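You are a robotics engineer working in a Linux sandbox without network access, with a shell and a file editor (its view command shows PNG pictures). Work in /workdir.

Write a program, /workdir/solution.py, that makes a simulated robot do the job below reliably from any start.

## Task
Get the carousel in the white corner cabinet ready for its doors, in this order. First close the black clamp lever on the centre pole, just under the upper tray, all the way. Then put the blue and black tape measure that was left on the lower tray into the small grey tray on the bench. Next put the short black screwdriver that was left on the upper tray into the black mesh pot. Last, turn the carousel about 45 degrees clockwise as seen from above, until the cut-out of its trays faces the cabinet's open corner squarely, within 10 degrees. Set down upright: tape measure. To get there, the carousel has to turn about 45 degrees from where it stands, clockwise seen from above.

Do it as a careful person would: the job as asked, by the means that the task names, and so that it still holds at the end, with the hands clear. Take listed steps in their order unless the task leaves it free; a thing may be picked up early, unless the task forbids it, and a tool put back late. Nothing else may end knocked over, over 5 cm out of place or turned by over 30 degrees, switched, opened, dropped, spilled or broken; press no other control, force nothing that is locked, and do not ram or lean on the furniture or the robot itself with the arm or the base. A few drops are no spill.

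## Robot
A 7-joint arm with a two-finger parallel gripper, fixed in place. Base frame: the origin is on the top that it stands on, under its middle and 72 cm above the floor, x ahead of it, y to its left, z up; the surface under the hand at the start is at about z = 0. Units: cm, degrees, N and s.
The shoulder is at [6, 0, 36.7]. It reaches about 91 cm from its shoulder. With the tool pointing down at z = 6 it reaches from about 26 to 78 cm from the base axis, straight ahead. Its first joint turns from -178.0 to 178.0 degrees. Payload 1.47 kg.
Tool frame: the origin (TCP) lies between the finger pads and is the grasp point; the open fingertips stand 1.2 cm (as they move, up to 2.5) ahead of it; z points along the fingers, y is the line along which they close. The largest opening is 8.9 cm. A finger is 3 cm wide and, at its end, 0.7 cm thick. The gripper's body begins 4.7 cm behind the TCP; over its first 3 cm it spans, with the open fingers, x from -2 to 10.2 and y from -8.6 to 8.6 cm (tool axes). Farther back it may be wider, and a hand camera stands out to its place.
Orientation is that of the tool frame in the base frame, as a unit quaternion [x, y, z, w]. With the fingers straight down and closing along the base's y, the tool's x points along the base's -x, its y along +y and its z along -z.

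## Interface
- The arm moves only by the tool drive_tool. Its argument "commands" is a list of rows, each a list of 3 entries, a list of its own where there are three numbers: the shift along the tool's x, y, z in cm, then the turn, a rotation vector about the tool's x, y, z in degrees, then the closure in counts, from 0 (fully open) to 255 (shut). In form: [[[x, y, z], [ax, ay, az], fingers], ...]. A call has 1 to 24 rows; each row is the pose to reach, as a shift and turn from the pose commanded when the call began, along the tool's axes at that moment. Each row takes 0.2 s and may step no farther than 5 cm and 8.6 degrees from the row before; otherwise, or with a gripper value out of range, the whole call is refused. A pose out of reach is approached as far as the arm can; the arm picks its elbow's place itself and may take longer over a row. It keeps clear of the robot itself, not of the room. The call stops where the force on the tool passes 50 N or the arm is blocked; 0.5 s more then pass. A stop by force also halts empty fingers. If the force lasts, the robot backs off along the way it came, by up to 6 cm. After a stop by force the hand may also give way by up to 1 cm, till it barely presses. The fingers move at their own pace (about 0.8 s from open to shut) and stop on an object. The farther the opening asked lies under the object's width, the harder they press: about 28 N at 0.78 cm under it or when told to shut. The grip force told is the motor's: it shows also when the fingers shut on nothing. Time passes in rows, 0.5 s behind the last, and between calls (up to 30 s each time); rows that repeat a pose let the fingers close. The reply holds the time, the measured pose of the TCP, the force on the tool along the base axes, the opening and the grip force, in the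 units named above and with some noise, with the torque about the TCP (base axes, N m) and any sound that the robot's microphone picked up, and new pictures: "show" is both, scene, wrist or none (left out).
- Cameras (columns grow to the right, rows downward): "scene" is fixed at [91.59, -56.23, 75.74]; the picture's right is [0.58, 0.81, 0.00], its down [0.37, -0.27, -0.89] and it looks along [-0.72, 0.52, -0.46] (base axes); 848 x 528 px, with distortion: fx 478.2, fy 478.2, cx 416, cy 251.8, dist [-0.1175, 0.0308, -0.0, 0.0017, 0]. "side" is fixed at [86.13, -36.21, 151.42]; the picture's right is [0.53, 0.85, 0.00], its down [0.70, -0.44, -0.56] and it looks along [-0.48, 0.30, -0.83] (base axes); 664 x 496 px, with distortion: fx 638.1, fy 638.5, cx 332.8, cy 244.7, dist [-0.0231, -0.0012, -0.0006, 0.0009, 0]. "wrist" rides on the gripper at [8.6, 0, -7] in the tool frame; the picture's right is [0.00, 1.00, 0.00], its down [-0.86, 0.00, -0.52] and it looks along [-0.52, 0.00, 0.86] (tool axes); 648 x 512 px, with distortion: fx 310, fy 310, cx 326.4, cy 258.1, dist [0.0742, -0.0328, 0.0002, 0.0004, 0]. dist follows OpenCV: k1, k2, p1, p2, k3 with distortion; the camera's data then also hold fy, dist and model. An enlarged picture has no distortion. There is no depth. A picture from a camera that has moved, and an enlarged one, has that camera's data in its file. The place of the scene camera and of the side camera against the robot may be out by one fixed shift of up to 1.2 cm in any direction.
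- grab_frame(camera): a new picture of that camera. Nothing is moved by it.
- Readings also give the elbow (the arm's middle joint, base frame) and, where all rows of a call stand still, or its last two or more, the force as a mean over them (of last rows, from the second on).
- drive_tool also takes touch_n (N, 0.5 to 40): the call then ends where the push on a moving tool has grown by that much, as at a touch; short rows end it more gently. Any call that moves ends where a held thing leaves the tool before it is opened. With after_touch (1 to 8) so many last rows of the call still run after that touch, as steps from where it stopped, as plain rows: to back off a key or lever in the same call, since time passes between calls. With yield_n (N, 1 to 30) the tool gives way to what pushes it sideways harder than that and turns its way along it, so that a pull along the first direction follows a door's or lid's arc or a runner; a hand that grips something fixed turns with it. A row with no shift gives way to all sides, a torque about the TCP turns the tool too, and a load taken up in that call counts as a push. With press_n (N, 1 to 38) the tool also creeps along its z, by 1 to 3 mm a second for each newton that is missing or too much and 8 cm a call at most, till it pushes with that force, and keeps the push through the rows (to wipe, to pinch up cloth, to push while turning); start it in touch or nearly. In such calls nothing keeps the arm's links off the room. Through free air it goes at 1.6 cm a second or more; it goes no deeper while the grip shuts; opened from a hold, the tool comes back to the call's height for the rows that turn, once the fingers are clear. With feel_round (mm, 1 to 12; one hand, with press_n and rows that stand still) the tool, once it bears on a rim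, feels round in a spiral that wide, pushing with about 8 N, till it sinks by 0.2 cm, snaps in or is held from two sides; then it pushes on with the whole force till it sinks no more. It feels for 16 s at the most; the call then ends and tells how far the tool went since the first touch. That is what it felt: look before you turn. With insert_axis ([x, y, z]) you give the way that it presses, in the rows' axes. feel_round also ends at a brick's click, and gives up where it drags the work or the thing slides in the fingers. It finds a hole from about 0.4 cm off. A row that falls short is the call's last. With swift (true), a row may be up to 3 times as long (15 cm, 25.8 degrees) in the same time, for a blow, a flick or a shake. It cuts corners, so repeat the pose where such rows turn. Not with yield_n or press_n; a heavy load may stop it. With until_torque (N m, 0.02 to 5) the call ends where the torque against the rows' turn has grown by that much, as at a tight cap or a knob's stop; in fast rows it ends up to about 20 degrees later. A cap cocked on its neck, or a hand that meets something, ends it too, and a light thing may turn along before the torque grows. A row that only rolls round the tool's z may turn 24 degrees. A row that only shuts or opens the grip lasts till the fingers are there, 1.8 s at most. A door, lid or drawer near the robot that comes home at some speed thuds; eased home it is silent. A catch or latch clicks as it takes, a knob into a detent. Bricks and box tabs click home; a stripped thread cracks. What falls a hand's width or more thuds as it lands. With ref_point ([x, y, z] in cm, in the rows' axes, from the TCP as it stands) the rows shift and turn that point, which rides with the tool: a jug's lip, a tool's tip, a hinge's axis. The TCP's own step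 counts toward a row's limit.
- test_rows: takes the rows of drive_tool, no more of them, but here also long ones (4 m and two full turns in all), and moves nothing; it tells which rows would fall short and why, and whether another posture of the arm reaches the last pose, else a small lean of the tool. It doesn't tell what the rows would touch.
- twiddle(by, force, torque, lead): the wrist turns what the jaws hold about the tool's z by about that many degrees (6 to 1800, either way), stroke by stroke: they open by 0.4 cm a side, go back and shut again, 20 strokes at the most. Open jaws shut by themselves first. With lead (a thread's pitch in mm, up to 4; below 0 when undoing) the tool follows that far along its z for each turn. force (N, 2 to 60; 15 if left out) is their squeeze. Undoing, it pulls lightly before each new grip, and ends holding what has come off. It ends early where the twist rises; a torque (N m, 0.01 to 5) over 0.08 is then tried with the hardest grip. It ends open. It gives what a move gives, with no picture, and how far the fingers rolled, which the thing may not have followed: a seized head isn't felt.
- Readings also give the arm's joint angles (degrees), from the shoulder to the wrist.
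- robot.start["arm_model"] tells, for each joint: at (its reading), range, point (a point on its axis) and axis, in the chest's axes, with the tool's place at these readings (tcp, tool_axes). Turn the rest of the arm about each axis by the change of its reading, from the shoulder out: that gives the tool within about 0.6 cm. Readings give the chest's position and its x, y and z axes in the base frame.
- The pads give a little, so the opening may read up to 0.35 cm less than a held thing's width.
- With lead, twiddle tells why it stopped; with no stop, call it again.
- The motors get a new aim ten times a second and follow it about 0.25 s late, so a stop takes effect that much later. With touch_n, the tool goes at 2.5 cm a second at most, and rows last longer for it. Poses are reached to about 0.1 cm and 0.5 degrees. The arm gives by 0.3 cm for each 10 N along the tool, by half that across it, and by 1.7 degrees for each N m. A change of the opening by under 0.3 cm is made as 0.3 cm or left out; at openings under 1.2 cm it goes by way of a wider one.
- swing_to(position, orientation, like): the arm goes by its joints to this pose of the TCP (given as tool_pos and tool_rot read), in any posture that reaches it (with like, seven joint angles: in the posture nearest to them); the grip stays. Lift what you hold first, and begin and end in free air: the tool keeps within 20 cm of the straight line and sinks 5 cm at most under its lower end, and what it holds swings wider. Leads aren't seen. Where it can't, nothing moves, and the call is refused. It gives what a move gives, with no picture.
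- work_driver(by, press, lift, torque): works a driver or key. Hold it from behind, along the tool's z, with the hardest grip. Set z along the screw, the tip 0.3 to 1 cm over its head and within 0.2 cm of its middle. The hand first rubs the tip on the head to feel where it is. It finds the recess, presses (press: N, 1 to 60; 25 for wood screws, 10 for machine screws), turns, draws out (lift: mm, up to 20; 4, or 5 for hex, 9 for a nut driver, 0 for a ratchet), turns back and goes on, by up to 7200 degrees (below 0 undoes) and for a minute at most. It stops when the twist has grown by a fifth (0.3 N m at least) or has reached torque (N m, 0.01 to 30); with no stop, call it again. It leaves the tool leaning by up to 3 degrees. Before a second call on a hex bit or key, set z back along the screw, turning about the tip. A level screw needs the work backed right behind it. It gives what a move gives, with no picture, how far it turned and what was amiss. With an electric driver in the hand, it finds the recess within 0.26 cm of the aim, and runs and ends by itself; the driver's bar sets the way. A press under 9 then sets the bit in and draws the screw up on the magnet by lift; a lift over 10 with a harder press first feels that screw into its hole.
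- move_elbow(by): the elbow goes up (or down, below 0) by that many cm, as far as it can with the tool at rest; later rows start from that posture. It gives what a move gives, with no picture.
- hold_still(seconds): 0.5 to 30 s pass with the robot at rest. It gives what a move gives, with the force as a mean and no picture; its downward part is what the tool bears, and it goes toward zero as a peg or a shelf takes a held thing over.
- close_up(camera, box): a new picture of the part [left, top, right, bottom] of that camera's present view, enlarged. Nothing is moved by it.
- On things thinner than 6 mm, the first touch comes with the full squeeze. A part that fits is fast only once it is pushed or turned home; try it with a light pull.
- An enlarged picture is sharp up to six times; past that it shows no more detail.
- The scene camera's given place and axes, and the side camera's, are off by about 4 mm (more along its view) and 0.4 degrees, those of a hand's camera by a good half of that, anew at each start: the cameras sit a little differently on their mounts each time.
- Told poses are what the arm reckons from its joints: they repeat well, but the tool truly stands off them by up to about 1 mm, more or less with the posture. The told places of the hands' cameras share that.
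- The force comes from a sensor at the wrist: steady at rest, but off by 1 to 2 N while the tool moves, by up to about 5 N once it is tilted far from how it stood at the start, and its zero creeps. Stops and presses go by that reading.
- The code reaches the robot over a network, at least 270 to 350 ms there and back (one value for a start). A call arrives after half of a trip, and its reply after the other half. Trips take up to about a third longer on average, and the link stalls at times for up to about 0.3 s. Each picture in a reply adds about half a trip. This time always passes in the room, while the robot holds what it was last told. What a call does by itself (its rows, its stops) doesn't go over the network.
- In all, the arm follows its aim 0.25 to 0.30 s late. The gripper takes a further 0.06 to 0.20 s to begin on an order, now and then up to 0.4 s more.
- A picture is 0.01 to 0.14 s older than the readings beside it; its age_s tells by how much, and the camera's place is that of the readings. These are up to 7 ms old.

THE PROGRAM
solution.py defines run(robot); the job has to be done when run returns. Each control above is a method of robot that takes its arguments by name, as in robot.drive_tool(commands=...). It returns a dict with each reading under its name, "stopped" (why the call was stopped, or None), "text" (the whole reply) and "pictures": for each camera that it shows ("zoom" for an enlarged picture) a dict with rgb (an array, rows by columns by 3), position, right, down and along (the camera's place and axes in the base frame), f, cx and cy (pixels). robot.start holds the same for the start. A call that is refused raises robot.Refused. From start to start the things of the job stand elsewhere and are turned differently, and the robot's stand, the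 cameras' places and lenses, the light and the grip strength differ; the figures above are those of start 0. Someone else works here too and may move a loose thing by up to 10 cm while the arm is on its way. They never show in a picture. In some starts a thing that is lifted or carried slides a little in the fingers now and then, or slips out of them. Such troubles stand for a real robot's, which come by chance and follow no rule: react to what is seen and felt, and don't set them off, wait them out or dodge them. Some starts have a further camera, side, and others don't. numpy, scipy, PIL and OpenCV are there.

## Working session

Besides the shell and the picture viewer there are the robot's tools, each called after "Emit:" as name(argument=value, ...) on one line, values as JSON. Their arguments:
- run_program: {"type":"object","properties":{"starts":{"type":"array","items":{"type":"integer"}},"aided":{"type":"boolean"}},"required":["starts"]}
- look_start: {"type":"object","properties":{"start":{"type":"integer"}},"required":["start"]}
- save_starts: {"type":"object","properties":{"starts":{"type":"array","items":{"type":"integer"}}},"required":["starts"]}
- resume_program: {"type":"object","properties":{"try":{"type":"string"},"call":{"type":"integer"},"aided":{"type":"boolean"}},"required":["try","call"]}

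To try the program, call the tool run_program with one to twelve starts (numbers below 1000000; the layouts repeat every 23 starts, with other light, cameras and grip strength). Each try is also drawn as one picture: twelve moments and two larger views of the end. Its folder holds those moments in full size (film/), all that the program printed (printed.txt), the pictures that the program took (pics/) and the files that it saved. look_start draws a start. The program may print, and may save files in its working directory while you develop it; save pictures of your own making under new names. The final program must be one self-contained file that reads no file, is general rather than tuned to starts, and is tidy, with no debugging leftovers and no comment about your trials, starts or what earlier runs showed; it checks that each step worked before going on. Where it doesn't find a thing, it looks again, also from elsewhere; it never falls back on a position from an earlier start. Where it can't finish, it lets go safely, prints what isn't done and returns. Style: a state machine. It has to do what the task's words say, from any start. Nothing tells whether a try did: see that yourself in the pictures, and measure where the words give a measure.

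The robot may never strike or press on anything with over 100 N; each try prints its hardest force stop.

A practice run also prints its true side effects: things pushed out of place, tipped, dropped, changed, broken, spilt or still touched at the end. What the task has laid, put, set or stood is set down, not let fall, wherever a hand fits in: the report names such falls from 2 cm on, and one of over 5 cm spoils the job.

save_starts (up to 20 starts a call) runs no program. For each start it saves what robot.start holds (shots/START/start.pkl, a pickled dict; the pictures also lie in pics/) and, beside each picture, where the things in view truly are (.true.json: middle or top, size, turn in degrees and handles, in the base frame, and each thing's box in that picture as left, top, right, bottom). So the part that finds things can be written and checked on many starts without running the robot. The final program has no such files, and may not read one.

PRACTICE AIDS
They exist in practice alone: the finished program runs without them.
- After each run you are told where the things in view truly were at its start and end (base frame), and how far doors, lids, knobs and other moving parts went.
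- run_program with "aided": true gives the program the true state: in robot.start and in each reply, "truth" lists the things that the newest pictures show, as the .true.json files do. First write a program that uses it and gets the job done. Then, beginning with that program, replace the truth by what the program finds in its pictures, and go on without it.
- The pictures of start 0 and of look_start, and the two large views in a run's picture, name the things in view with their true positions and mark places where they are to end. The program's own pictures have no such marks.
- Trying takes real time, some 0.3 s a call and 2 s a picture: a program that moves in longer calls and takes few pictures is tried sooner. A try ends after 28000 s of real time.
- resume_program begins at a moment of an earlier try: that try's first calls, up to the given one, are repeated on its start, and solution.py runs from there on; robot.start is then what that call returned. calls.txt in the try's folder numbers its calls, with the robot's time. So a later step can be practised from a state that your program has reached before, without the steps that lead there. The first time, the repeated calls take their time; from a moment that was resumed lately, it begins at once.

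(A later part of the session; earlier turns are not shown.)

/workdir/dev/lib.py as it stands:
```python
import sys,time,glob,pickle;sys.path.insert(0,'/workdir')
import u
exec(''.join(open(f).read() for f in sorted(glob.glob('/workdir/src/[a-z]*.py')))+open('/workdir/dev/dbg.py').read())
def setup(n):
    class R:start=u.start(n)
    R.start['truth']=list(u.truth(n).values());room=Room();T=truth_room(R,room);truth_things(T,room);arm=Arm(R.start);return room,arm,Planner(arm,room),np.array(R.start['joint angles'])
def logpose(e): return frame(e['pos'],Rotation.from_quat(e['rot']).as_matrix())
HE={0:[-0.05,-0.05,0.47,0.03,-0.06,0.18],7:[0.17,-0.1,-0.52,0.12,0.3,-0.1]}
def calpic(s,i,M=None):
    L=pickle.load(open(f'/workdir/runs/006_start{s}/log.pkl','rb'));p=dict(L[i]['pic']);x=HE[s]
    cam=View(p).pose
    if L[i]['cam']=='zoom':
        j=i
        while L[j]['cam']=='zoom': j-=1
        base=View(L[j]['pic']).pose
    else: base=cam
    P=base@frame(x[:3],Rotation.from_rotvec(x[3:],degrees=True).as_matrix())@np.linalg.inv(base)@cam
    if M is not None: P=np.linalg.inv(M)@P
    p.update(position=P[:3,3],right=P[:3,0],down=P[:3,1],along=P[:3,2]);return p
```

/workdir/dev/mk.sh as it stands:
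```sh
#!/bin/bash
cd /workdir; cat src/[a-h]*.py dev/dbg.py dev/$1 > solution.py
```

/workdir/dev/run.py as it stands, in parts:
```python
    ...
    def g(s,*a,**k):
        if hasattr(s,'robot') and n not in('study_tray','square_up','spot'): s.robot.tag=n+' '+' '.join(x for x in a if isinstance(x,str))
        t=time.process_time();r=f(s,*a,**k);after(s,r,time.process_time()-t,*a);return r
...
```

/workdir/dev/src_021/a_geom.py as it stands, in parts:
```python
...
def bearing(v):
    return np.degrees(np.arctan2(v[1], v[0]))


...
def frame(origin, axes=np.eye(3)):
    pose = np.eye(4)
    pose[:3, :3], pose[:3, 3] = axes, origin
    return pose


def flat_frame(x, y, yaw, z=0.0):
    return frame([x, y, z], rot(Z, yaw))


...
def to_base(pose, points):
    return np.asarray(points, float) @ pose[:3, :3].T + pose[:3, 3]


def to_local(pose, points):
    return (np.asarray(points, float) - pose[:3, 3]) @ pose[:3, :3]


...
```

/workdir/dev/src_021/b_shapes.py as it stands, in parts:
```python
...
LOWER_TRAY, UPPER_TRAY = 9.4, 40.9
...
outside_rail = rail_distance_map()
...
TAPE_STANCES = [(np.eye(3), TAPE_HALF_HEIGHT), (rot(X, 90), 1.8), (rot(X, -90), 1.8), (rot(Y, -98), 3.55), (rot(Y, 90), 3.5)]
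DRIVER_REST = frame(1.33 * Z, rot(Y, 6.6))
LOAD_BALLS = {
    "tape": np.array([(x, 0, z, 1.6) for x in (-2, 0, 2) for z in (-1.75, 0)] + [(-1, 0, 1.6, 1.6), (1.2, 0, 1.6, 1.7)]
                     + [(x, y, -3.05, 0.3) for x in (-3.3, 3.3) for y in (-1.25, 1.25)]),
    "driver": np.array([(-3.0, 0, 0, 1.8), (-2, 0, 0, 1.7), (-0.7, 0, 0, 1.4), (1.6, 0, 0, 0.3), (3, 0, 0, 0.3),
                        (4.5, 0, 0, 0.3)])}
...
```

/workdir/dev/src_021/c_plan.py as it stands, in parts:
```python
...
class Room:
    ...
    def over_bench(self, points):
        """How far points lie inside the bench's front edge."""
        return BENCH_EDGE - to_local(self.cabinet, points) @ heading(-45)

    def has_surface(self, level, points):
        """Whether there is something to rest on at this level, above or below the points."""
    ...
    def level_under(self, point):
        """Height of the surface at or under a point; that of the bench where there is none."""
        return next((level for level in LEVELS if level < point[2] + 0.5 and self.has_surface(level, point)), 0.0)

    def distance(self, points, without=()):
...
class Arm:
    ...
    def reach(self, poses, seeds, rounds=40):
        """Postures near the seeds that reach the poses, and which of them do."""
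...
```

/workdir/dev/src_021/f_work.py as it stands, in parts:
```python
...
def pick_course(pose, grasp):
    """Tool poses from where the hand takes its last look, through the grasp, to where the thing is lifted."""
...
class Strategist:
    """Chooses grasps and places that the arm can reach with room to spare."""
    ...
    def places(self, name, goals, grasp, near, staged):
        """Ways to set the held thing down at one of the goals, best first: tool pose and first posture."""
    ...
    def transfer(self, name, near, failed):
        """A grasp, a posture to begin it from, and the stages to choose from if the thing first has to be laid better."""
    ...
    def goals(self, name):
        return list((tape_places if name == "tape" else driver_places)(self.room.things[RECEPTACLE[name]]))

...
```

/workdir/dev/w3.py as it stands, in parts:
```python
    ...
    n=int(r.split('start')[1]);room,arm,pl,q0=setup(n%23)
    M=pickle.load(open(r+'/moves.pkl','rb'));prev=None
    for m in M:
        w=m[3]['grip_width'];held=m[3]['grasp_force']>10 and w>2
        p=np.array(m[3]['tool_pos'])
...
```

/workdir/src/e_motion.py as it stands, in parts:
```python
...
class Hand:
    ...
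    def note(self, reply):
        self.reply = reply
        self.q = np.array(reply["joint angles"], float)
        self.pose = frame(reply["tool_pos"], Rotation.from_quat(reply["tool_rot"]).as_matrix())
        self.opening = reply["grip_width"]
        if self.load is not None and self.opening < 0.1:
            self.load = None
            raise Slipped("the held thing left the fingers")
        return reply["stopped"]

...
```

```bash
cd /workdir/dev; cat > g13.py <<'E'
import os
from lib import *
from multiprocessing import Pool
cv2.setNumThreads(1)
PATHS=pickle.load(open('paths.pkl','rb'))
def case(seed,name,mode):
    R=np.random.default_rng(seed)
    while 1:
        n,*p=PATHS[name][R.integers(len(PATHS[name]))];n=int(n);p=np.array(p)
        room,arm,pl,q0=setup(n);room.lever_opening=0
        if name=='driver': room.things['tape']=room.things['bin']@frame(3.65*Z)
        del room.things[name]
        for _ in range(5):
            at=p+R.normal(0,3 if name=='tape' else 8,3)*[1,1,0];lev=room.level_under(at)
            if mode!='any' and lev!=float(mode): continue
            st=TAPE_STANCES[R.choice(5,p=[.3,.28,.28,.07,.07])]
            rest=DRIVER_REST if name=='driver' else frame(st[1]*Z,st[0])
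            P=flat_frame(*at[:2],R.uniform(0,360),lev)@rest
            if not room.has_surface(lev,P[:3,3]) or room.over_bench(P[:3,3])<3: continue
            b=LOAD_BALLS[name];pts=to_base(P,b[:,:3])
            if lev in(LOWER_TRAY,UPPER_TRAY): gap=(-outside_rail(to_local(room.carousel,pts))-b[:,3]).min()
            else: gap=(room.distance(pts*[1,1,0]+(lev+3)*Z)-np.minimum(b[:,3],2.9)).min()
            if gap>0: room.things[name]=P;return n,room,arm,pl,q0,lev,gap
def one(a):
    seed,name,mode=a;n,room,arm,pl,q0,lev,gap=case(*a);S=Strategist(pl);t0=time.time()
    P=room.things[name];c=np.linalg.inv(room.cabinet)@P;o='%3d L%2d %s z%.0f up %s (%.0f %.0f) yaw %4.0f gap %.1f '%(seed,n,name,lev,np.round(P[2,:3]).astype(int),c[0,3],c[1,3],bearing(c[:3,0]),gap)
    for k in range(3):
        try: g,first,st=S.transfer(name,q0,[])
        except Setback as e: o+=' FAIL';break
        T=pick_course(room.things[name],g)[3]
        last=arm.reach(pick_course(room.things[name],g)[-1],first)[0][0]
        P=room.things.pop(name);w=S.places(name,st or S.goals(name),g,last,bool(st))
        if not w: o+=' NOPLACE';break
        goal=w[0][0]@np.linalg.inv(g.tool)
        o+='| w%.1f g%.1f t%d s%d lean %.0f '%(g.width,g.gap,g.twist,g.standoff,np.degrees(np.arccos(-T[2,2])))
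        if not st: break
        o+='STAGE %.0f '%goal[2,3];room.things[name]=goal
    return o+' %.0fs'%(time.time()-t0)
if __name__=='__main__':
    res=list(Pool(2).imap(one,[(s,sys.argv[1],sys.argv[2]) for s in eval(sys.argv[3])]))
    for r in res:
        if 'FAIL' in r or 'NOPL' in r or len(sys.argv)>4 or r.count('STAGE')>1: print(r)
    print(Counter(' '.join(w for w in r.split() if w[0]=='w' or w in('FAIL','NOPLACE') or w[0]=='z') for r in res), max(float(r.split()[-1][:-1]) for r in res))
E
export OMP_NUM_THREADS=1; time python g13.py tape any "range(80)"
```

```text
  6 L20 tape z0 up [ 0 -1  0] (46 23) yaw   93 gap 1.3 | w6.7 g3.0 t0 s8 lean 0 STAGE 2 | w7.0 g3.0 t0 s8 lean 38 STAGE 2 | w7.0 g3.0 t0 s8 lean 37 STAGE 2  11s
 10 L 8 tape z0 up [ 0 -1  0] (40 28) yaw  146 gap 0.3  FAIL 1s
 13 L 6 tape z0 up [0 0 1] (38 9) yaw   71 gap 1.3  FAIL 2s
 14 L 3 tape z0 up [ 0 -1  0] (104 14) yaw  -73 gap 0.2  FAIL 2s
 15 L 6 tape z0 up [0 1 0] (110 19) yaw  143 gap 1.0 | w7.0 g3.0 t0 s8 lean 15 STAGE 2 | w7.0 g3.0 t0 s8 lean 30 STAGE 2 | w7.0 g3.0 t0 s8 lean 30 STAGE 2  11s
 16 L22 tape z0 up [ 0 -1  0] (41 -7) yaw   98 gap 1.0  FAIL 1s
 18 L 6 tape z0 up [-1  0  0] (34 11) yaw  -67 gap 1.3  FAIL 2s
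 19 L12 tape z0 up [1 0 0] (30 9) yaw  -73 gap 1.3  FAIL 2s
 20 L 6 tape z0 up [0 1 0] (37 10) yaw  -40 gap 1.3  FAIL 1s
 31 L22 tape z0 up [ 0 -1  0] (48 16) yaw  104 gap 1.3 | w7.0 g3.0 t0 s8 lean 8 STAGE 2 | w7.0 g3.0 t0 s8 lean 30 STAGE 2 | w7.0 g3.0 t0 s8 lean 30 STAGE 2  11s
 33 L 4 tape z0 up [ 0 -1  0] (103 12) yaw -141 gap 0.0 | w7.0 g3.0 t0 s8 lean 15 STAGE 2 | w7.0 g3.0 t0 s8 lean 30 STAGE 2 | w7.0 g3.0 t0 s8 lean 37 STAGE 2  10s
 36 L19 tape z0 up [ 0 -1  0] (48 25) yaw  -86 gap 0.3  FAIL 1s
 56 L14 tape z0 up [0 0 1] (104 21) yaw  -18 gap 0.1  FAIL 2s
 59 L 3 tape z0 up [0 0 1] (30 8) yaw  148 gap 1.3  FAIL 2s
 60 L 4 tape z9 up [1 0 0] (33 4) yaw  108 gap 0.5  FAIL 5s
 65 L 4 tape z0 up [1 0 0] (36 11) yaw   41 gap 1.3  FAIL 2s
 67 L 3 tape z9 up [ 0 -1  0] (32 -13) yaw -115 gap 3.1  FAIL 3s
 68 L21 tape z9 up [0 1 0] (22 3) yaw   91 gap 0.6  FAIL 2s
 69 L12 tape z0 up [0 1 0] (107 5) yaw   24 gap 0.4  FAIL 1s
 70 L13 tape z0 up [ 0 -1  0] (37 12) yaw -105 gap 1.3  FAIL 1s
 77 L 3 tape z9 up [0 1 0] (34 -7) yaw  121 gap 2.5  FAIL 2s
 78 L14 tape z0 up [0 1 0] (101 19) yaw  -20 gap 0.5  FAIL 2s
 79 L14 tape z0 up [ 0 -1  0] (101 14) yaw -126 gap 0.5  FAIL 1s
Counter({'z6 w7.0': 15, 'z0 FAIL': 15, 'z0 w3.2': 10, 'z6 w3.2': 9, 'z6 w7.0 w7.0': 6, 'z0 w7.0': 5, 'z9 FAIL': 4, 'z0 w7.0 w7.0 w7.0': 3, 'z9 w6.7 w7.0': 2, 'z9 w7.0': 2, 'z9 w3.2': 2, 'z0 w7.0 w7.0': 2, 'z0 w6.7 w7.0': 2, 'z9 w6.7 w3.2': 2, 'z0 w6.7 w7.0 w7.0': 1}) 11.0
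real	1m49.516s
user	3m31.492s
sys	0m3.802s
```

```bash
cd /workdir/dev; cat > w4.py <<'E'
from lib import *
for r in sorted(glob.glob('../runs/0*')):
    try: M=pickle.load(open(r+'/moves.pkl','rb'))
    except Exception: continue
    n=int(r.split('start')[1]);room=None;t0=None
    for a,m in zip(M,M[1:]):
        held=a[3]['grasp_force']>10 and a[3]['grip_width']>2
        if held and t0 is None: t0=a[3]['t'];w=a[3]['grip_width'];d=0
        if held: d+=np.linalg.norm(np.subtract(a[3]['tool_pos'],m[3]['tool_pos']))
        if 'left the tool' in (m[3]['stopped'] or ''):
            room=room or setup(n%23)[0]
            print(r,m[1],'w',w,'after %.1fs %.0fcm'%(m[3]['t']-t0,d),'cab',np.round(to_local(room.cabinet,a[3]['tool_pos'])),np.round(to_local(room.cabinet,m[3]['tool_pos'])))
        if not held: t0=None
E
OMP_NUM_THREADS=1 python w4.py; grep -l "left the tool" ../runs/*/printed.txt ../runs/*/full.txt | head -30
```

```text
../runs/008_start4/printed.txt
../runs/008_start5/printed.txt
../runs/009_start9/printed.txt
../runs/013_start4/printed.txt
../runs/016_start10/full.txt
../runs/017_start14/full.txt
../runs/021_start39/full.txt
../runs/021_start45/full.txtTraceback (most recent call last):
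  File "/workdir/dev/w4.py", line 12, in <module>
    print(r,m[1],'w',w,'after %.1fs %.0fcm'%(m[3]['t']-t0,d),'cab',np.round(to_local(room.cabinet,a[3]['tool_pos'])),np.round(to_local(room.cabinet,m[3]['tool_pos'])))
                                             ~~~~~~~~~^~~
TypeError: unsupported operand type(s) for -: 'float' and 'NoneType'
```

View /workdir/start0/pics/000_side.png

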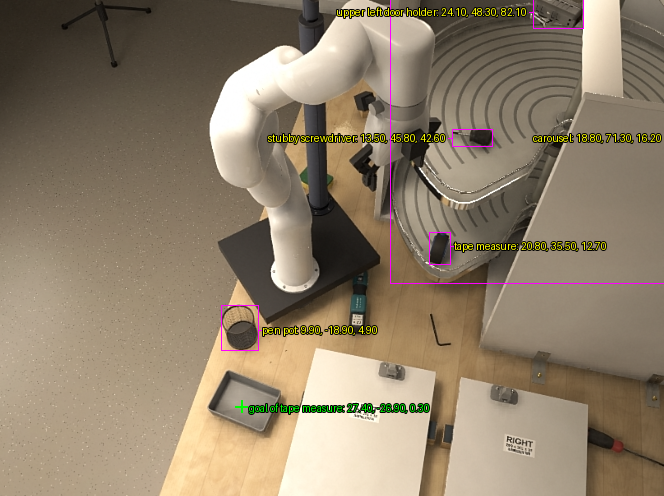

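View /workdir/start0/pics/000_scene.png

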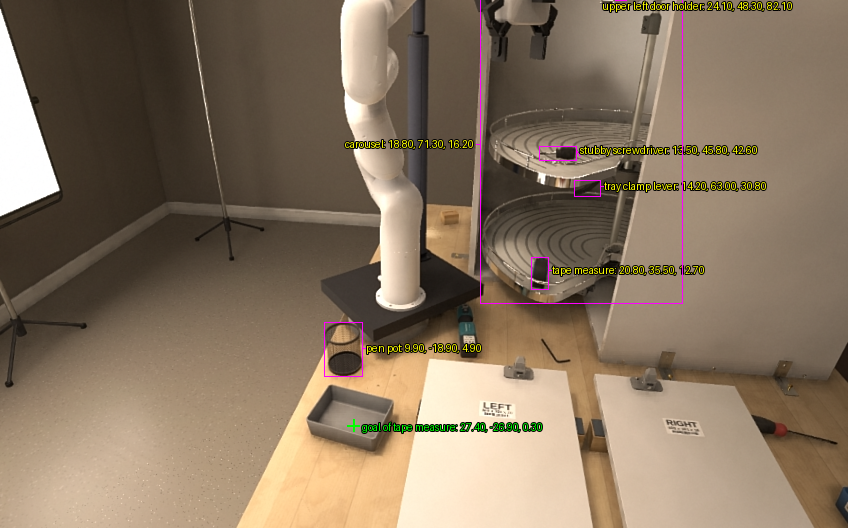

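```bash
cd /workdir; for f in runs/008_start4/printed.txt runs/008_start5/printed.txt runs/009_start9/printed.txt runs/013_start4/printed.txt runs/016_start10/full.txt runs/017_start14/full.txt runs/021_start39/full.txt; do echo == $f; grep -B2 "left the tool" $f | cut -c1-150; done
```

```text
== runs/008_start4/printed.txt
  #63 swing 104.6 [98, -47, -27, 138, -20, 47, -154] dev 0.7 [23.3, 37.17, 50.63] 0.6 [-0.7, -0.2, -0.5]  
  #64 swing 105.8 [97, -47, -30, 136, -19, 47, -155] dev 0.4 [25.86, 36.47, 50.85] 0.6 [-0.5, -0.2, -0.1]  
  #65 swing 107.3 [94, -46, -35, 135, -18, 49, -156] dev 0.4 [30.72, 33.83, 49.91] 0.0 [-0.2, 0.3, 0.6] the held thing left the tool; the commanded po
== runs/008_start5/printed.txt
  #38 swing 62.6 [58, -36, -23, 130, 20, 63, 118] dev 3.7 [34.02, 27.18, 49.93] 0.61 [-1.3, -0.8, -0.4]  
  #39 swing 63.8 [56, -36, -24, 131, 18, 63, 121] dev 2.8 [35.58, 25.32, 48.9] 0.61 [-1.9, 3.8, 2.2]  
  #40 swing 65.2 [29, -31, -36, 142, -11, 72, 142] dev 20.4 [38.9, 16.13, 42.09] 0.0 [-0.2, -1.4, -0.2] the held thing left the tool; the commanded po
== runs/009_start9/printed.txt
  #10 drive 19.9 4 [18.08, 39.34, 47.25] F [-0.1, 0.0, -0.8] w 0.61 27.4  
    5 -145.0 [21.3, 41.4, 45.2] in tool [2.61 0.1  3.46] [4.87 0.04 4.72]
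  #12 drive 22.4 4 [17.92, 38.15, 50.27] F [0.1, -0.1, -0.2] w 0.0 23.2 stopped in row 4: the held thing left the tool; the commande 
== runs/013_start4/printed.txt
  #96 drive 167.7 4 [12.63, 49.43, 46.23] F [-0.4, 0.0, -0.3] w 3.6 28.0  
driver: place
  #97 swing 170.8 [-65, 43, 133, 123, -8, 61, 6] dev 1.9 [26.04, 38.05, 50.88] 0.0 [-0.1, -0.1, 1.2] the held thing left the tool; the commanded pose 
== runs/016_start10/full.txt
  #92 drive 183.9 4 [27.91, 47.28, 46.24] F [-0.8, 0.2, -0.4] w 3.59 28.0  
driver: place
  #93 swing 187.5 [20, 39, 72, 65, -12, 125, -141] dev 2.6 [21.29, 40.76, 46.83] 0.0 [-0.6, -0.9, 1.7] the held thing left the tool; the commanded pos
== runs/017_start14/full.txt
  #95 drive 189.2 4 [45.37, 34.01, 46.23] F [0.3, 0.2, -0.9] w 3.56 27.5  
driver: place
  #96 swing 193.9 [-39, 33, 113, 101, -27, 88, -50] dev 49.2 [40.03, 35.41, 47.23] 0.0 [0.7, -0.1, 0.2] the held thing left the tool; the commanded po
== runs/021_start39/full.txt
  #62 drive 112.6 6 [16.31, 44.64, 17.01] F [0.8, 0.6, -3.4] w 3.2 28.2  
tape: place
  #63 swing 117.8 [-23, 64, 66, 150, -19, -32, -93] dev 3.0 [30.59, 45.39, 21.84] 0.0 [0.4, 0.8, -1.1] the held thing left the tool; the commanded pos
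--
  #76 drive 151.6 6 [25.99, 47.82, 15.66] F [0.4, 1.1, -3.4] w 6.72 27.7  
tape: place
  #77 swing 158.6 [-24, 55, 50, 135, -107, -22, 10] dev 3.2 [28.87, 39.42, 18.34] 0.0 [0.9, 0.7, -0.9] the held thing left the tool; the commanded pos
```

```bash
cd /workdir; bash dev/mk.sh run.py; python -c "import ast;ast.parse(open('solution.py').read())"
```

```text
(no output)
```

Emit:
run_program(starts=[46,47,48,49,50,51,52,53,54,55], aided=false)

```text
start 46: the program ran to its end; ended at 505 s after 297 calls; force stops 0; side effects: none; picture: runs/022_start46/film.png
truly, at the start (base frame, cm): tray clamp lever middle [14.2, 63.0, 30.8], turned to 70.0 degrees (shut 0.0, open 70.0); tape measure middle [20.8, 35.5, 12.7], turned 128.0 degrees; grey fittings tray top [27.4, -26.9, 0.3], turned -54.0 degrees; stubby screwdriver middle [13.5, 45.8, 42.6], turned -141.0 degrees; pen pot middle [9.9, -19.0, 4.9], turned 19.0 degrees; carousel middle [18.9, 71.3, 16.2], turned to 45.0 degrees (shut 0.0, open 360.0); upper left door holder middle [24.2, 48.3, 82.1], turned to 18.0 degrees (shut 0.0, open 19.0)
truly, at the end (base frame, cm): tray clamp lever middle [16.7, 69.5, 31.4], turned to 0.0 degrees (shut 0.0, open 70.0); tape measure middle [27.6, -27.2, 3.7], turned 7.0 degrees; grey fittings tray top [27.4, -26.9, 0.3], turned -54.0 degrees; stubby screwdriver middle [10.4, -18.8, 4.3], turned 16.0 degrees; pen pot middle [9.9, -19.0, 4.9], turned 19.0 degrees; carousel middle [21.0, 72.4, 16.2], turned to -0.1 degrees (shut 0.0, open 360.0); upper right door holder middle [34.3, 51.7, 82.1], turned to 0.1 degrees (shut 0.0, open 19.0); upper left door holder middle [8.1, 51.7, 82.1], turned to 0.1 degrees (shut 0.0, open 19.0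)
truly, parts that move: tray clamp lever turns from 0 (shut) to 70 (open) degrees: 70 at the start, 0 to 70 on the way, 0 at the end; carousel turns from 0 (shut) to 360 (open) degrees: 45 at the start, -4.1 to 45 on the way, -0.1 at the end; upper left door holder turns from 0 (shut) to 19 (open) degrees: 18 at the start, 0 to 18 on the way, 0.1 at the end; upper carousel tray slides from 0 (shut) to 120 (open) mm: -70 at the start, -70 to -70 on the way, -70 at the end; screwdriver reverse button slides from 0 (shut) to 3 (open) mm: -0 at the start, -0 to -0 on the way, -0 at the end; screwdriver forward button slides from 0 (shut) to 3 (open) mm: -0 at the start, -0 to -0 on the way, -0 at the end; lower left door holder turns from 0 (shut) to 19 (open) degrees: 18 at the start, 0 to 18 on the way, 0.1 at the end; lower right door holder turns from 0 (shut) to 19 (open) degrees: 18 at the start, 0.1 to 18 on the way, 0.1 at the end
  setback: the driver met something on its way down
  setback: no way was found to move the driver
  setback: the driver was not found
The job is done.

start 47: the program ran to its end; ended at 351 s after 205 calls; force stops 0; side effects: none; picture: runs/022_start47/film.png
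truly, at the start (base frame, cm): tray clamp lever middle [21.2, 55.9, 30.8], turned to 70.0 degrees (shut 0.0, open 70.0); tape measure middle [27.2, 28.7, 12.7], turned 118.0 degrees; grey fittings tray top [35.1, -39.3, 0.3], turned -160.0 degrees; stubby screwdriver middle [15.4, 41.4, 42.6], turned 62.0 degrees; pen pot middle [19.6, -26.2, 4.9], turned 43.0 degrees; carousel middle [25.9, 64.3, 16.2], turned to 45.0 degrees (shut 0.0, open 360.0); upper left door holder middle [31.2, 41.2, 82.1], turned to 18.0 degrees (shut 0.0, open 19.0)
truly, at the end (base frame, cm): tray clamp lever middle [23.8, 62.5, 31.4], turned to 0.0 degrees (shut 0.0, open 70.0); tape measure middle [35.1, -39.2, 3.7], turned -24.0 degrees; grey fittings tray top [35.1, -39.3, 0.3], turned -160.0 degrees; stubby screwdriver middle [18.9, -25.9, 5.2], turned -26.0 degrees; pen pot middle [19.6, -26.2, 4.9], turned 43.0 degrees; carousel middle [28.0, 65.3, 16.2], turned to 0.1 degrees (shut 0.0, open 360.0); upper left door holder middle [15.2, 44.6, 82.1], turned to 0.2 degrees (shut 0.0, open 19.0); upper right door holder middle [41.4, 44.7, 82.1], turned to 0.2 degrees (shut 0.0, open 19.0)
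truly, parts that move: tray clamp lever turns from 0 (shut) to 70 (open) degrees: 70 at the start, 0 to 70 on the way, 0 at the end; carousel turns from 0 (shut) to 360 (open) degrees: 45 at the start, 0.1 to 45 on the way, 0.1 at the end; upper left door holder turns from 0 (shut) to 19 (open) degrees: 18 at the start, 0.2 to 18 on the way, 0.2 at the end; upper right door holder turns from 0 (shut) to 19 (open) degrees: 18 at the start, 0.2 to 18 on the way, 0.2 at the end; upper carousel tray slides from 0 (shut) to 120 (open) mm: -70 at the start, -70 to -70 on the way, -70 at the end; screwdriver reverse button slides from 0 (shut) to 3 (open) mm: -0 at the start, -0 to -0 on the way, -0 at the end; screwdriver forward button slides from 0 (shut) to 3 (open) mm: -0 at the start, -0 to -0 on the way, -0 at the end; screwdriver bit holder turns from 0 (shut) to 360 (open) degrees: 0 at the start, 0 to 0 on the way, 0 at the end
The job is done.

start 48: the program ran to its end; ended at 414 s after 219 calls; force stops 0; side effects: none; picture: runs/022_start48/film.png
truly, at the start (base frame, cm): tray clamp lever middle [17.7, 59.4, 30.8], turned to 70.0 degrees (shut 0.0, open 70.0); tape measure middle [21.5, 50.6, 12.7], turned -78.0 degrees; grey fittings tray top [19.5, -29.6, 0.3], turned 139.0 degrees; stubby screwdriver middle [23.8, 39.8, 42.6], turned -58.0 degrees; pen pot middle [10.9, -18.5, 4.9], turned -169.0 degrees; carousel middle [22.4, 67.8, 16.2], turned to 45.0 degrees (shut 0.0, open 360.0); upper left door holder middle [27.7, 44.7, 82.1], turned to 18.0 degrees (shut 0.0, open 19.0)
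truly, at the end (base frame, cm): tray clamp lever middle [20.3, 66.0, 31.4], turned to 0.0 degrees (shut 0.0, open 70.0); tape measure middle [18.0, -31.2, 3.7], turned -131.0 degrees; grey fittings tray top [19.5, -29.6, 0.3], turned 139.0 degrees; stubby screwdriver middle [9.9, -18.6, 5.2], turned -3.0 degrees; pen pot middle [10.9, -18.5, 4.9], turned -169.0 degrees; carousel middle [24.5, 68.9, 16.2], turned to -0.2 degrees (shut 0.0, open 360.0); upper right door holder middle [37.8, 48.1, 82.1], turned to 0.3 degrees (shut 0.0, open 19.0); upper left door holder middle [11.6, 48.2, 82.1], turned to 0.3 degrees (shut 0.0, open 19.0)
truly, parts that move: tray clamp lever turns from 0 (shut) to 70 (open) degrees: 70 at the start, 0 to 70 on the way, 0 at the end; carousel turns from 0 (shut) to 360 (open) degrees: 45 at the start, -0.2 to 45 on the way, -0.2 at the end; upper left door holder turns from 0 (shut) to 19 (open) degrees: 18 at the start, 0.2 to 18 on the way, 0.3 at the end; upper carousel tray slides from 0 (shut) to 120 (open) mm: -70 at the start, -70 to -70 on the way, -70 at the end; screwdriver reverse button slides from 0 (shut) to 3 (open) mm: -0 at the start, -0 to -0 on the way, -0 at the end; screwdriver forward button slides from 0 (shut) to 3 (open) mm: -0 at the start, -0 to -0 on the way, -0 at the end; screwdriver bit holder turns from 0 (shut) to 360 (open) degrees: 0 at the start, 0 to 0 on the way, 0 at the end; lower left door holder turns from 0 (shut) to 19 (open) degrees: 18 at the start, 0.2 to 18 on the way, 0.3 at the end
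  setback: the held thing left the fingers
  setback: the held thing left the fingers
The job is done.

start 49: the program ran to its end; ended at 331 s after 187 calls; force stops 0; side effects: none; picture: runs/022_start49/film.png
truly, at the start (base frame, cm): tray clamp lever middle [14.2, 63.0, 30.8], turned to 70.0 degrees (shut 0.0, open 70.0); tape measure middle [7.9, 37.8, 12.7], turned 74.0 degrees; grey fittings tray top [32.5, -36.6, 0.3], turned 107.0 degrees; stubby screwdriver middle [19.4, 51.6, 42.6], turned 70.0 degrees; pen pot middle [19.0, -20.0, 4.9], turned 139.0 degrees; carousel middle [18.9, 71.3, 16.2], turned to 45.0 degrees (shut 0.0, open 360.0); upper left door holder middle [24.2, 48.3, 82.1], turned to 18.0 degrees (shut 0.0, open 19.0)
truly, at the end (base frame, cm): tray clamp lever middle [16.7, 69.5, 31.4], turned to 0.0 degrees (shut 0.0, open 70.0); tape measure middle [32.5, -35.5, 3.7], turned -73.0 degrees; grey fittings tray top [32.5, -36.6, 0.3], turned 107.0 degrees; stubby screwdriver middle [19.0, -20.0, 3.8], turned 177.0 degrees; pen pot middle [19.1, -20.0, 4.9], turned 139.0 degrees; carousel middle [21.0, 72.4, 16.2], turned to 0.1 degrees (shut 0.0, open 360.0); upper right door holder middle [34.3, 51.7, 82.1], turned to 0.1 degrees (shut 0.0, open 19.0); upper left door holder middle [8.2, 51.7, 82.1], turned to 0.1 degrees (shut 0.0, open 19.0)
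truly, parts that move: tray clamp lever turns from 0 (shut) to 70 (open) degrees: 70 at the start, 0 to 70 on the way, 0 at the end; carousel turns from 0 (shut) to 360 (open) degrees: 45 at the start, 0.1 to 45 on the way, 0.1 at the end; upper left door holder turns from 0 (shut) to 19 (open) degrees: 18 at the start, 0.1 to 18 on the way, 0.1 at the end; upper right door holder turns from 0 (shut) to 19 (open) degrees: 18 at the start, 0.1 to 18 on the way, 0.1 at the end; upper carousel tray slides from 0 (shut) to 120 (open) mm: -70 at the start, -70 to -70 on the way, -70 at the end; screwdriver reverse button slides from 0 (shut) to 3 (open) mm: -0 at the start, -0 to -0 on the way, -0 at the end; lower left door holder turns from 0 (shut) to 19 (open) degrees: 18 at the start, 0.1 to 18 on the way, 0.1 at the end; screwdriver forward button slides from 0 (shut) to 3 (open) mm: -0 at the start, -0 to -0 on the way, -0 at the end
The job is done.

start 50: the program ran to its end; ended at 333 s after 190 calls; force stops 0; side effects: none; picture: runs/022_start50/film.png
truly, at the start (base frame, cm): tray clamp lever middle [14.2, 63.0, 30.8], turned to 70.0 degrees (shut 0.0, open 70.0); tape measure middle [10.1, 45.4, 12.7], turned 169.0 degrees; grey fittings tray top [35.0, -33.1, 0.3], turned -145.0 degrees; stubby screwdriver middle [11.9, 53.2, 42.6], turned 104.0 degrees; pen pot middle [18.3, -22.3, 4.9], turned -67.0 degrees; carousel middle [18.8, 71.3, 16.2], turned to 45.0 degrees (shut 0.0, open 360.0); upper left door holder middle [24.1, 48.3, 82.1], turned to 18.0 degrees (shut 0.0, open 19.0)
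truly, at the end (base frame, cm): tray clamp lever middle [16.7, 69.5, 31.4], turned to 0.0 degrees (shut 0.0, open 70.0); tape measure middle [36.5, -35.1, 3.7], turned 36.0 degrees; grey fittings tray top [35.0, -33.2, 0.3], turned -145.0 degrees; stubby screwdriver middle [19.2, -21.6, 4.8], turned -146.0 degrees; pen pot middle [18.4, -22.2, 4.9], turned -68.0 degrees; carousel middle [21.0, 72.4, 16.2], turned to 0.1 degrees (shut 0.0, open 360.0); upper left door holder middle [8.2, 51.7, 82.1], turned to 0.2 degrees (shut 0.0, open 19.0); upper right door holder middle [34.3, 51.7, 82.1], turned to 0.2 degrees (shut 0.0, open 19.0)
truly, parts that move: tray clamp lever turns from 0 (shut) to 70 (open) degrees: 70 at the start, -0 to 70 on the way, 0 at the end; carousel turns from 0 (shut) to 360 (open) degrees: 45 at the start, 0.1 to 45.1 on the way, 0.1 at the end; upper left door holder turns from 0 (shut) to 19 (open) degrees: 18 at the start, 0.2 to 18 on the way, 0.2 at the end; upper carousel tray slides from 0 (shut) to 120 (open) mm: -70 at the start, -70 to -70 on the way, -70 at the end; screwdriver reverse button slides from 0 (shut) to 3 (open) mm: -0 at the start, -0 to -0 on the way, -0 at the end; screwdriver forward button slides from 0 (shut) to 3 (open) mm: -0 at the start, -0 to -0 on the way, -0 at the end; lower left door holder turns from 0 (shut) to 19 (open) degrees: 18 at the start, 0.2 to 18 on the way, 0.2 at the end; lower right door holder turns from 0 (shut) to 19 (open) degrees: 18 at the start, 18 to 18 on the way, 18 at the end
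  setback: the fingers did not close on the driver as expected
The job is done.

start 51: the program ran to its end; ended at 366 s after 192 calls; force stops 0; side effects: none; picture: runs/022_start51/film.png
truly, at the start (base frame, cm): tray clamp lever middle [17.7, 59.4, 30.8], turned to 70.0 degrees (shut 0.0, open 70.0); tape measure middle [9.7, 36.3, 12.7], turned -61.0 degrees; grey fittings tray top [34.5, -31.1, 0.3], turned -16.0 degrees; stubby screwdriver middle [20.9, 32.0, 42.6], turned -149.0 degrees; pen pot middle [13.5, -21.3, 4.9], turned -145.0 degrees; carousel middle [22.4, 67.8, 16.2], turned to 45.0 degrees (shut 0.0, open 360.0); upper left door holder middle [27.7, 44.7, 82.1], turned to 18.0 degrees (shut 0.0, open 19.0)
truly, at the end (base frame, cm): tray clamp lever middle [20.2, 66.0, 31.4], turned to 0.0 degrees (shut 0.0, open 70.0); tape measure middle [34.8, -30.9, 3.7], turned -151.0 degrees; grey fittings tray top [34.5, -31.1, 0.3], turned -16.0 degrees; stubby screwdriver middle [12.6, -20.7, 5.2], turned -21.0 degrees; pen pot middle [13.5, -21.3, 4.9], turned -145.0 degrees; carousel middle [24.5, 68.9, 16.2], turned to 0.1 degrees (shut 0.0, open 360.0); upper left door holder middle [11.7, 48.1, 82.1], turned to 0.2 degrees (shut 0.0, open 19.0); upper right door holder middle [37.8, 48.2, 82.1], turned to 0.2 degrees (shut 0.0, open 19.0)
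truly, parts that move: tray clamp lever turns from 0 (shut) to 70 (open) degrees: 70 at the start, 0 to 70 on the way, 0 at the end; carousel turns from 0 (shut) to 360 (open) degrees: 45 at the start, 0.1 to 45 on the way, 0.1 at the end; upper left door holder turns from 0 (shut) to 19 (open) degrees: 18 at the start, 0.2 to 18 on the way, 0.2 at the end; screwdriver reverse button slides from 0 (shut) to 3 (open) mm: -0 at the start, -0 to -0 on the way, -0 at the end; screwdriver forward button slides from 0 (shut) to 3 (open) mm: -0 at the start, -0 to -0 on the way, -0 at the end; screwdriver bit holder turns from 0 (shut) to 360 (open) degrees: 0 at the start, 0 to 0 on the way, 0 at the end; lower left door holder turns from 0 (shut) to 19 (open) degrees: 18 at the start, 0.2 to 18 on the way, 0.2 at the end; upper carousel tray slides from 0 (shut) to 120 (open) mm: -70 at the start, -70 to -70 on the way, -70 at the end
  setback: the held thing left the fingers
The job is done.

start 52: the program ran to its end; ended at 387 s after 224 calls; force stops 0; side effects: none; picture: runs/022_start52/film.png
truly, at the start (base frame, cm): tray clamp lever middle [14.2, 63.0, 30.8], turned to 70.0 degrees (shut 0.0, open 70.0); tape measure middle [17.5, 45.9, 12.7], turned -132.0 degrees; grey fittings tray top [30.3, -36.7, 0.3], turned -17.0 degrees; stubby screwdriver middle [18.9, 52.1, 42.6], turned 124.0 degrees; pen pot middle [13.0, -22.1, 4.9], turned -176.0 degrees; carousel middle [18.8, 71.3, 16.2], turned to 45.0 degrees (shut 0.0, open 360.0); upper left door holder middle [24.1, 48.3, 82.1], turned to 18.0 degrees (shut 0.0, open 19.0)
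truly, at the end (base frame, cm): tray clamp lever middle [16.7, 69.5, 31.4], turned to 0.0 degrees (shut 0.0, open 70.0); tape measure middle [30.4, -36.6, 3.7], turned 74.0 degrees; grey fittings tray top [30.3, -36.7, 0.3], turned -17.0 degrees; stubby screwdriver middle [14.1, -21.5, 4.9], turned -162.0 degrees; pen pot middle [13.1, -22.0, 4.9], turned -176.0 degrees; carousel middle [21.0, 72.4, 16.2], turned to 0.1 degrees (shut 0.0, open 360.0); upper left door holder middle [8.2, 51.7, 82.1], turned to 0.2 degrees (shut 0.0, open 19.0); upper right door holder middle [34.3, 51.7, 82.1], turned to 0.2 degrees (shut 0.0, open 19.0)
truly, parts that move: tray clamp lever turns from 0 (shut) to 70 (open) degrees: 70 at the start, -0 to 70 on the way, 0 at the end; carousel turns from 0 (shut) to 360 (open) degrees: 45 at the start, 0.1 to 45 on the way, 0.1 at the end; upper left door holder turns from 0 (shut) to 19 (open) degrees: 18 at the start, 0.2 to 18 on the way, 0.2 at the end; upper right door holder turns from 0 (shut) to 19 (open) degrees: 18 at the start, 0.2 to 18 on the way, 0.2 at the end; upper carousel tray slides from 0 (shut) to 120 (open) mm: -70 at the start, -70 to -70 on the way, -70 at the end; screwdriver reverse button slides from 0 (shut) to 3 (open) mm: -0 at the start, -0 to -0 on the way, -0 at the end; lower left door holder turns from 0 (shut) to 19 (open) degrees: 18 at the start, 0.2 to 18 on the way, 0.2 at the end; screwdriver forward button slides from 0 (shut) to 3 (open) mm: -0 at the start, -0 to -0 on the way, -0 at the end
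  setback: the fingers did not close on the driver as expected
The job is done.

start 53: the program ran to its end; ended at 333 s after 197 calls; force stops 0; side effects: none; picture: runs/022_start53/film.png
truly, at the start (base frame, cm): tray clamp lever middle [21.3, 55.9, 30.8], turned to 70.0 degrees (shut 0.0, open 70.0); tape measure middle [29.7, 46.5, 12.7], turned 80.0 degrees; grey fittings tray top [33.4, -37.1, 0.3], turned -58.0 degrees; stubby screwdriver middle [17.6, 50.3, 42.6], turned 141.0 degrees; pen pot middle [18.5, -23.3, 4.9], turned 13.0 degrees; carousel middle [25.9, 64.3, 16.2], turned to 45.0 degrees (shut 0.0, open 360.0)
truly, at the end (base frame, cm): tray clamp lever middle [23.8, 62.5, 31.4], turned to 0.1 degrees (shut 0.0, open 70.0); tape measure middle [32.9, -37.5, 3.7], turned -133.0 degrees; grey fittings tray top [33.4, -37.1, 0.3], turned -58.0 degrees; stubby screwdriver middle [19.4, -22.5, 4.8], turned -145.0 degrees; pen pot middle [18.5, -23.2, 4.9], turned 13.0 degrees; carousel middle [28.1, 65.3, 16.2], turned to -0.1 degrees (shut 0.0, open 360.0); upper left door holder middle [15.2, 44.7, 82.1], turned to 0.2 degrees (shut 0.0, open 19.0)
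truly, parts that move: tray clamp lever turns from 0 (shut) to 70 (open) degrees: 70 at the start, -0 to 70 on the way, 0.1 at the end; carousel turns from 0 (shut) to 360 (open) degrees: 45 at the start, -0.3 to 45.5 on the way, -0.1 at the end; upper carousel tray slides from 0 (shut) to 120 (open) mm: -70 at the start, -70 to -70 on the way, -70 at the end; screwdriver reverse button slides from 0 (shut) to 3 (open) mm: -0 at the start, -0 to -0 on the way, -0 at the end; screwdriver forward button slides from 0 (shut) to 3 (open) mm: -0 at the start, -0 to -0 on the way, -0 at the end; screwdriver bit holder turns from 0 (shut) to 360 (open) degrees: 0 at the start, 0 to 0 on the way, 0 at the end; lower left door holder turns from 0 (shut) to 19 (open) degrees: 18 at the start, 0.2 to 18 on the way, 0.2 at the end; lower right door holder turns from 0 (shut) to 19 (open) degrees: 18 at the start, 18 to 18 on the way, 18 at the end
  setback: the held thing left the fingers
The job is done.

start 54: the program ran to its end; ended at 381 s after 216 calls; force stops 0; side effects: none; picture: runs/022_start54/film.png
truly, at the start (base frame, cm): tray clamp lever middle [14.2, 63.0, 30.8], turned to 70.0 degrees (shut 0.0, open 70.0); tape measure middle [10.0, 48.6, 12.7], turned -54.0 degrees; grey fittings tray top [29.3, -37.7, 0.3], turned 42.0 degrees; stubby screwdriver middle [17.9, 40.4, 42.6], turned -3.0 degrees; pen pot middle [20.2, -24.4, 4.9], turned 171.0 degrees; carousel middle [18.9, 71.3, 16.2], turned to 45.0 degrees (shut 0.0, open 360.0)
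truly, at the end (base frame, cm): tray clamp lever middle [16.7, 69.5, 31.4], turned to 0.0 degrees (shut 0.0, open 70.0); tape measure middle [29.0, -38.1, 3.7], turned 58.0 degrees; grey fittings tray top [29.3, -37.7, 0.3], turned 42.0 degrees; stubby screwdriver middle [19.6, -24.6, 5.1], turned 7.0 degrees; pen pot middle [20.1, -24.5, 4.9], turned 171.0 degrees; carousel middle [21.0, 72.4, 16.2], turned to 0.1 degrees (shut 0.0, open 360.0); upper right door holder middle [34.3, 51.7, 82.1], turned to 0.2 degrees (shut 0.0, open 19.0); upper left door holder middle [8.2, 51.7, 82.1], turned to 0.2 degrees (shut 0.0, open 19.0)
truly, parts that move: tray clamp lever turns from 0 (shut) to 70 (open) degrees: 70 at the start, -0 to 70 on the way, 0 at the end; carousel turns from 0 (shut) to 360 (open) degrees: 45 at the start, 0.1 to 45 on the way, 0.1 at the end; upper left door holder turns from 0 (shut) to 19 (open) degrees: 18 at the start, 0.2 to 18 on the way, 0.2 at the end; upper carousel tray slides from 0 (shut) to 120 (open) mm: -70 at the start, -70 to -70 on the way, -70 at the end; screwdriver reverse button slides from 0 (shut) to 3 (open) mm: -0 at the start, -0 to -0 on the way, -0 at the end; lower left door holder turns from 0 (shut) to 19 (open) degrees: 18 at the start, 0.2 to 18 on the way, 0.2 at the end; screwdriver forward button slides from 0 (shut) to 3 (open) mm: -0 at the start, -0 to -0 on the way, -0 at the end; screwdriver bit holder turns from 0 (shut) to 360 (open) degrees: 0 at the start, 0 to 0 on the way, 0 at the end
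The job is done.

start 55: the program ran to its end; ended at 342 s after 198 calls; force stops 0; side effects: none; picture: runs/022_start55/film.png
truly, at the start (base frame, cm): tray clamp lever middle [14.2, 63.0, 30.8], turned to 70.0 degrees (shut 0.0, open 70.0); tape measure middle [18.0, 43.2, 12.7], turned 91.0 degrees; grey fittings tray top [32.7, -24.7, 0.3], turned -141.0 degrees; stubby screwdriver middle [21.1, 42.6, 42.6], turned -146.0 degrees; pen pot middle [13.6, -19.2, 4.9], turned 131.0 degrees; carousel middle [18.8, 71.3, 16.2], turned to 45.0 degrees (shut 0.0, open 360.0); upper left door holder middle [24.1, 48.3, 82.1], turned to 18.0 degrees (shut 0.0, open 19.0)
truly, at the end (base frame, cm): tray clamp lever middle [16.7, 69.5, 31.4], turned to 0.0 degrees (shut 0.0, open 70.0); tape measure middle [32.8, -24.6, 3.7], turned 25.0 degrees; grey fittings tray top [32.7, -24.7, 0.3], turned -141.0 degrees; stubby screwdriver middle [12.8, -19.1, 5.2], turned -2.0 degrees; pen pot middle [13.5, -19.2, 4.9], turned 131.0 degrees; carousel middle [21.0, 72.4, 16.2], turned to 0.2 degrees (shut 0.0, open 360.0); upper left door holder middle [8.2, 51.7, 82.1], turned to 0.2 degrees (shut 0.0, open 19.0); upper right door holder middle [34.3, 51.8, 82.1], turned to 0.2 degrees (shut 0.0, open 19.0)
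truly, parts that move: tray clamp lever turns from 0 (shut) to 70 (open) degrees: 70 at the start, 0 to 70 on the way, 0 at the end; carousel turns from 0 (shut) to 360 (open) degrees: 45 at the start, 0.2 to 45 on the way, 0.2 at the end; upper left door holder turns from 0 (shut) to 19 (open) degrees: 18 at the start, 0.2 to 18 on the way, 0.2 at the end; upper right door holder turns from 0 (shut) to 19 (open) degrees: 18 at the start, 0.2 to 18 on the way, 0.2 at the end; upper carousel tray slides from 0 (shut) to 120 (open) mm: -70 at the start, -70 to -70 on the way, -70 at the end; screwdriver reverse button slides from 0 (shut) to 3 (open) mm: -0 at the start, -0 to -0 on the way, -0 at the end; lower left door holder turns from 0 (shut) to 19 (open) degrees: 18 at the start, 0.2 to 18 on the way, 0.2 at the end; screwdriver forward button slides from 0 (shut) to 3 (open) mm: -0 at the start, -0 to -0 on the way, -0 at the end
The job is done.
```

```bash
cd /workdir; cat runs/022_start46/full.txt | sed -n '/driver: pick/,$p' | grep -v " swing " | cut -c1-170 | head -120
```

```text
driver: pick
    study True
    cab [21.39 68.96] yaw -90.00 turn 80.00 mount [0.08 0.25 0.14 0.18 0.14 0.05]
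    spot driver [13.6 45.6 42.2] -141 score 0.86 
    grasp w 3.5 twist 0 flat False lean 30 cam -1.0 staged True 10.8s
  #104 drive 188.8 1 [22.31, 28.08, 61.0] F [0.7, 0.1, 0.2] w 6.48 0.1  
    spot driver [13.5 45.8 42.2] -141 score 0.89 
  #111 drive 203.5 6 [15.41, 47.23, 44.28] F [-0.6, 0.3, 0.3] w 6.48 0.1  
  #112 drive 205.2 1 [15.39, 47.23, 44.29] F [-0.3, 0.3, 0.5] w 3.6 28.3  
  #113 drive 207.1 5 [15.39, 47.32, 47.56] F [-0.3, 0.5, -0.7] w 3.6 27.9  
driver: place
    changed None
  #132 drive 239.0 2 [12.47, 47.5, 47.47] F [1.4, -6.4, 0.1] w 3.6 27.8  
  #133 drive 240.3 5 [12.55, 47.51, 47.34] F [2.7, -3.8, -1.2] w 3.6 27.8 stopped in row 2: the force on the tool changed by as much a 
  #134 drive 241.6 2 [12.38, 47.61, 47.48] F [2.7, -3.5, -1.4] w 3.6 27.7  
  setback: the driver met something on its way down
driver: place
    changed None
  #139 drive 250.4 2 [12.41, 43.52, 47.51] F [-0.2, -0.7, -0.6] w 3.6 28.1  
  #140 drive 252.3 5 [12.52, 43.53, 45.7] F [0.0, -0.4, -0.7] w 3.6 28.0  
  #141 drive 256.1 18 [12.44, 43.49, 44.0] F [0.0, -0.2, -0.8] w 3.6 28.3 stopped in row 14: the force on the tool changed by as much  
  #142 drive 257.4 1 [12.53, 43.42, 43.98] F [2.5, -3.6, -0.2] w 4.1 0.1  ['heard: thud']
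  #143 drive 259.6 6 [12.35, 43.64, 47.59] F [0.1, -0.6, -0.2] w 4.18 0.1  
driver: pick
  #149 drive 272.6 1 [26.56, 34.56, 65.76] F [0.7, 0.0, -0.1] w 8.89 0.2  
    study True
    cab [21.39 68.96] yaw -90.00 turn 137.75 mount [0.08 0.25 0.14 0.18 0.14 0.05]
    spot driver [13.4 34.   1.3] 71 score 0.81 
  setback: no way was found to move the driver
driver: pick
    study False
    cab [21.39 68.96] yaw -90.00 turn 137.75 mount [0.08 0.25 0.14 0.18 0.14 0.05]
    study False
    cab [21.38 68.97] yaw -90.00 turn 137.75 mount [0.09 0.23 0.11 0.17 0.11 0.08]
    study True
    cab [21.38 68.97] yaw -90.00 turn 78.00 mount [0.09 0.23 0.11 0.17 0.11 0.08]
    study True
    cab [21.38 68.97] yaw -90.00 turn 18.00 mount [0.09 0.23 0.11 0.17 0.11 0.08]
    study True
    cab [21.38 68.97] yaw -90.00 turn -1.00 mount [0.09 0.23 0.11 0.17 0.11 0.08]
    study False
    cab [21.38 68.97] yaw -90.00 turn -1.00 mount [0.09 0.23 0.11 0.17 0.11 0.08]
  setback: the driver was not found
driver: pick
    spot driver [13.3 34.   1.3] 71 score 0.79 
    grasp w 3.5 twist 0 flat False lean 0 cam 1.0 staged False 1.4s
  #251 drive 424.1 1 [23.23, 27.67, 25.36] F [0.3, 0.0, 0.4] w 6.48 0.1  
    spot driver [13.3 34.   1.3] 71 score 0.81 
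  #255 drive 433.3 9 [12.03, 30.23, 2.93] F [-0.2, 0.0, 0.7] w 6.48 0.1  
  #256 drive 435.6 1 [12.04, 30.18, 2.94] F [-0.5, -0.2, 0.7] w 3.56 27.6  
  #257 drive 439.4 14 [11.97, 30.19, 13.0] F [-0.4, -0.2, -0.4] w 3.56 27.7  
driver: place
  #277 drive 467.4 7 [17.55, -26.31, 26.22] F [0.1, -0.5, -0.7] w 3.56 27.4  
    spot pot [ 10.1 -19.1   0. ] 0 score 0.70 
    changed None
  #280 drive 471.4 8 [10.47, -19.34, 23.2] F [1.0, -0.5, -1.1] w 3.56 28.3  
  #281 drive 472.8 2 [10.66, -18.99, 23.19] F [1.1, -0.3, -1.3] w 3.56 27.6  
  #282 drive 478.1 22 [10.65, -19.07, 13.17] F [0.7, -0.3, -1.1] w 3.56 27.2  
  #283 drive 481.2 11 [10.72, -19.14, 11.63] F [0.9, -0.7, -0.6] w 3.56 27.3  
  #284 drive 482.6 1 [10.71, -19.13, 11.64] F [1.1, -0.7, 0.1] w 4.18 0.1  
  #285 hold_ 484.1 0 [10.71, -19.13, 11.64] F [0.9, -0.5, 0.0] w 4.18 0.1  
  #286 drive 486.2 6 [10.7, -19.11, 13.19] F [0.8, -0.4, 0.0] w 4.18 0.1  
  #287 hold_ 487.7 0 [10.7, -19.12, 13.17] F [0.7, -0.3, -0.3] w 4.18 0.1  
  #288 drive 491.2 13 [10.64, -19.05, 23.18] F [0.9, -0.6, -0.2] w 4.18 0.2  
driver: check_placed
  #290 drive 496.3 1 [23.58, -18.41, 21.35] F [0.5, 0.1, -0.2] w 8.89 0.0  
    in pot True
turn: check_turn
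    study True
    cab [21.38 68.97] yaw -90.00 turn 0.50 mount [0.09 0.23 0.11 0.17 0.11 0.08]
The job is done.
```

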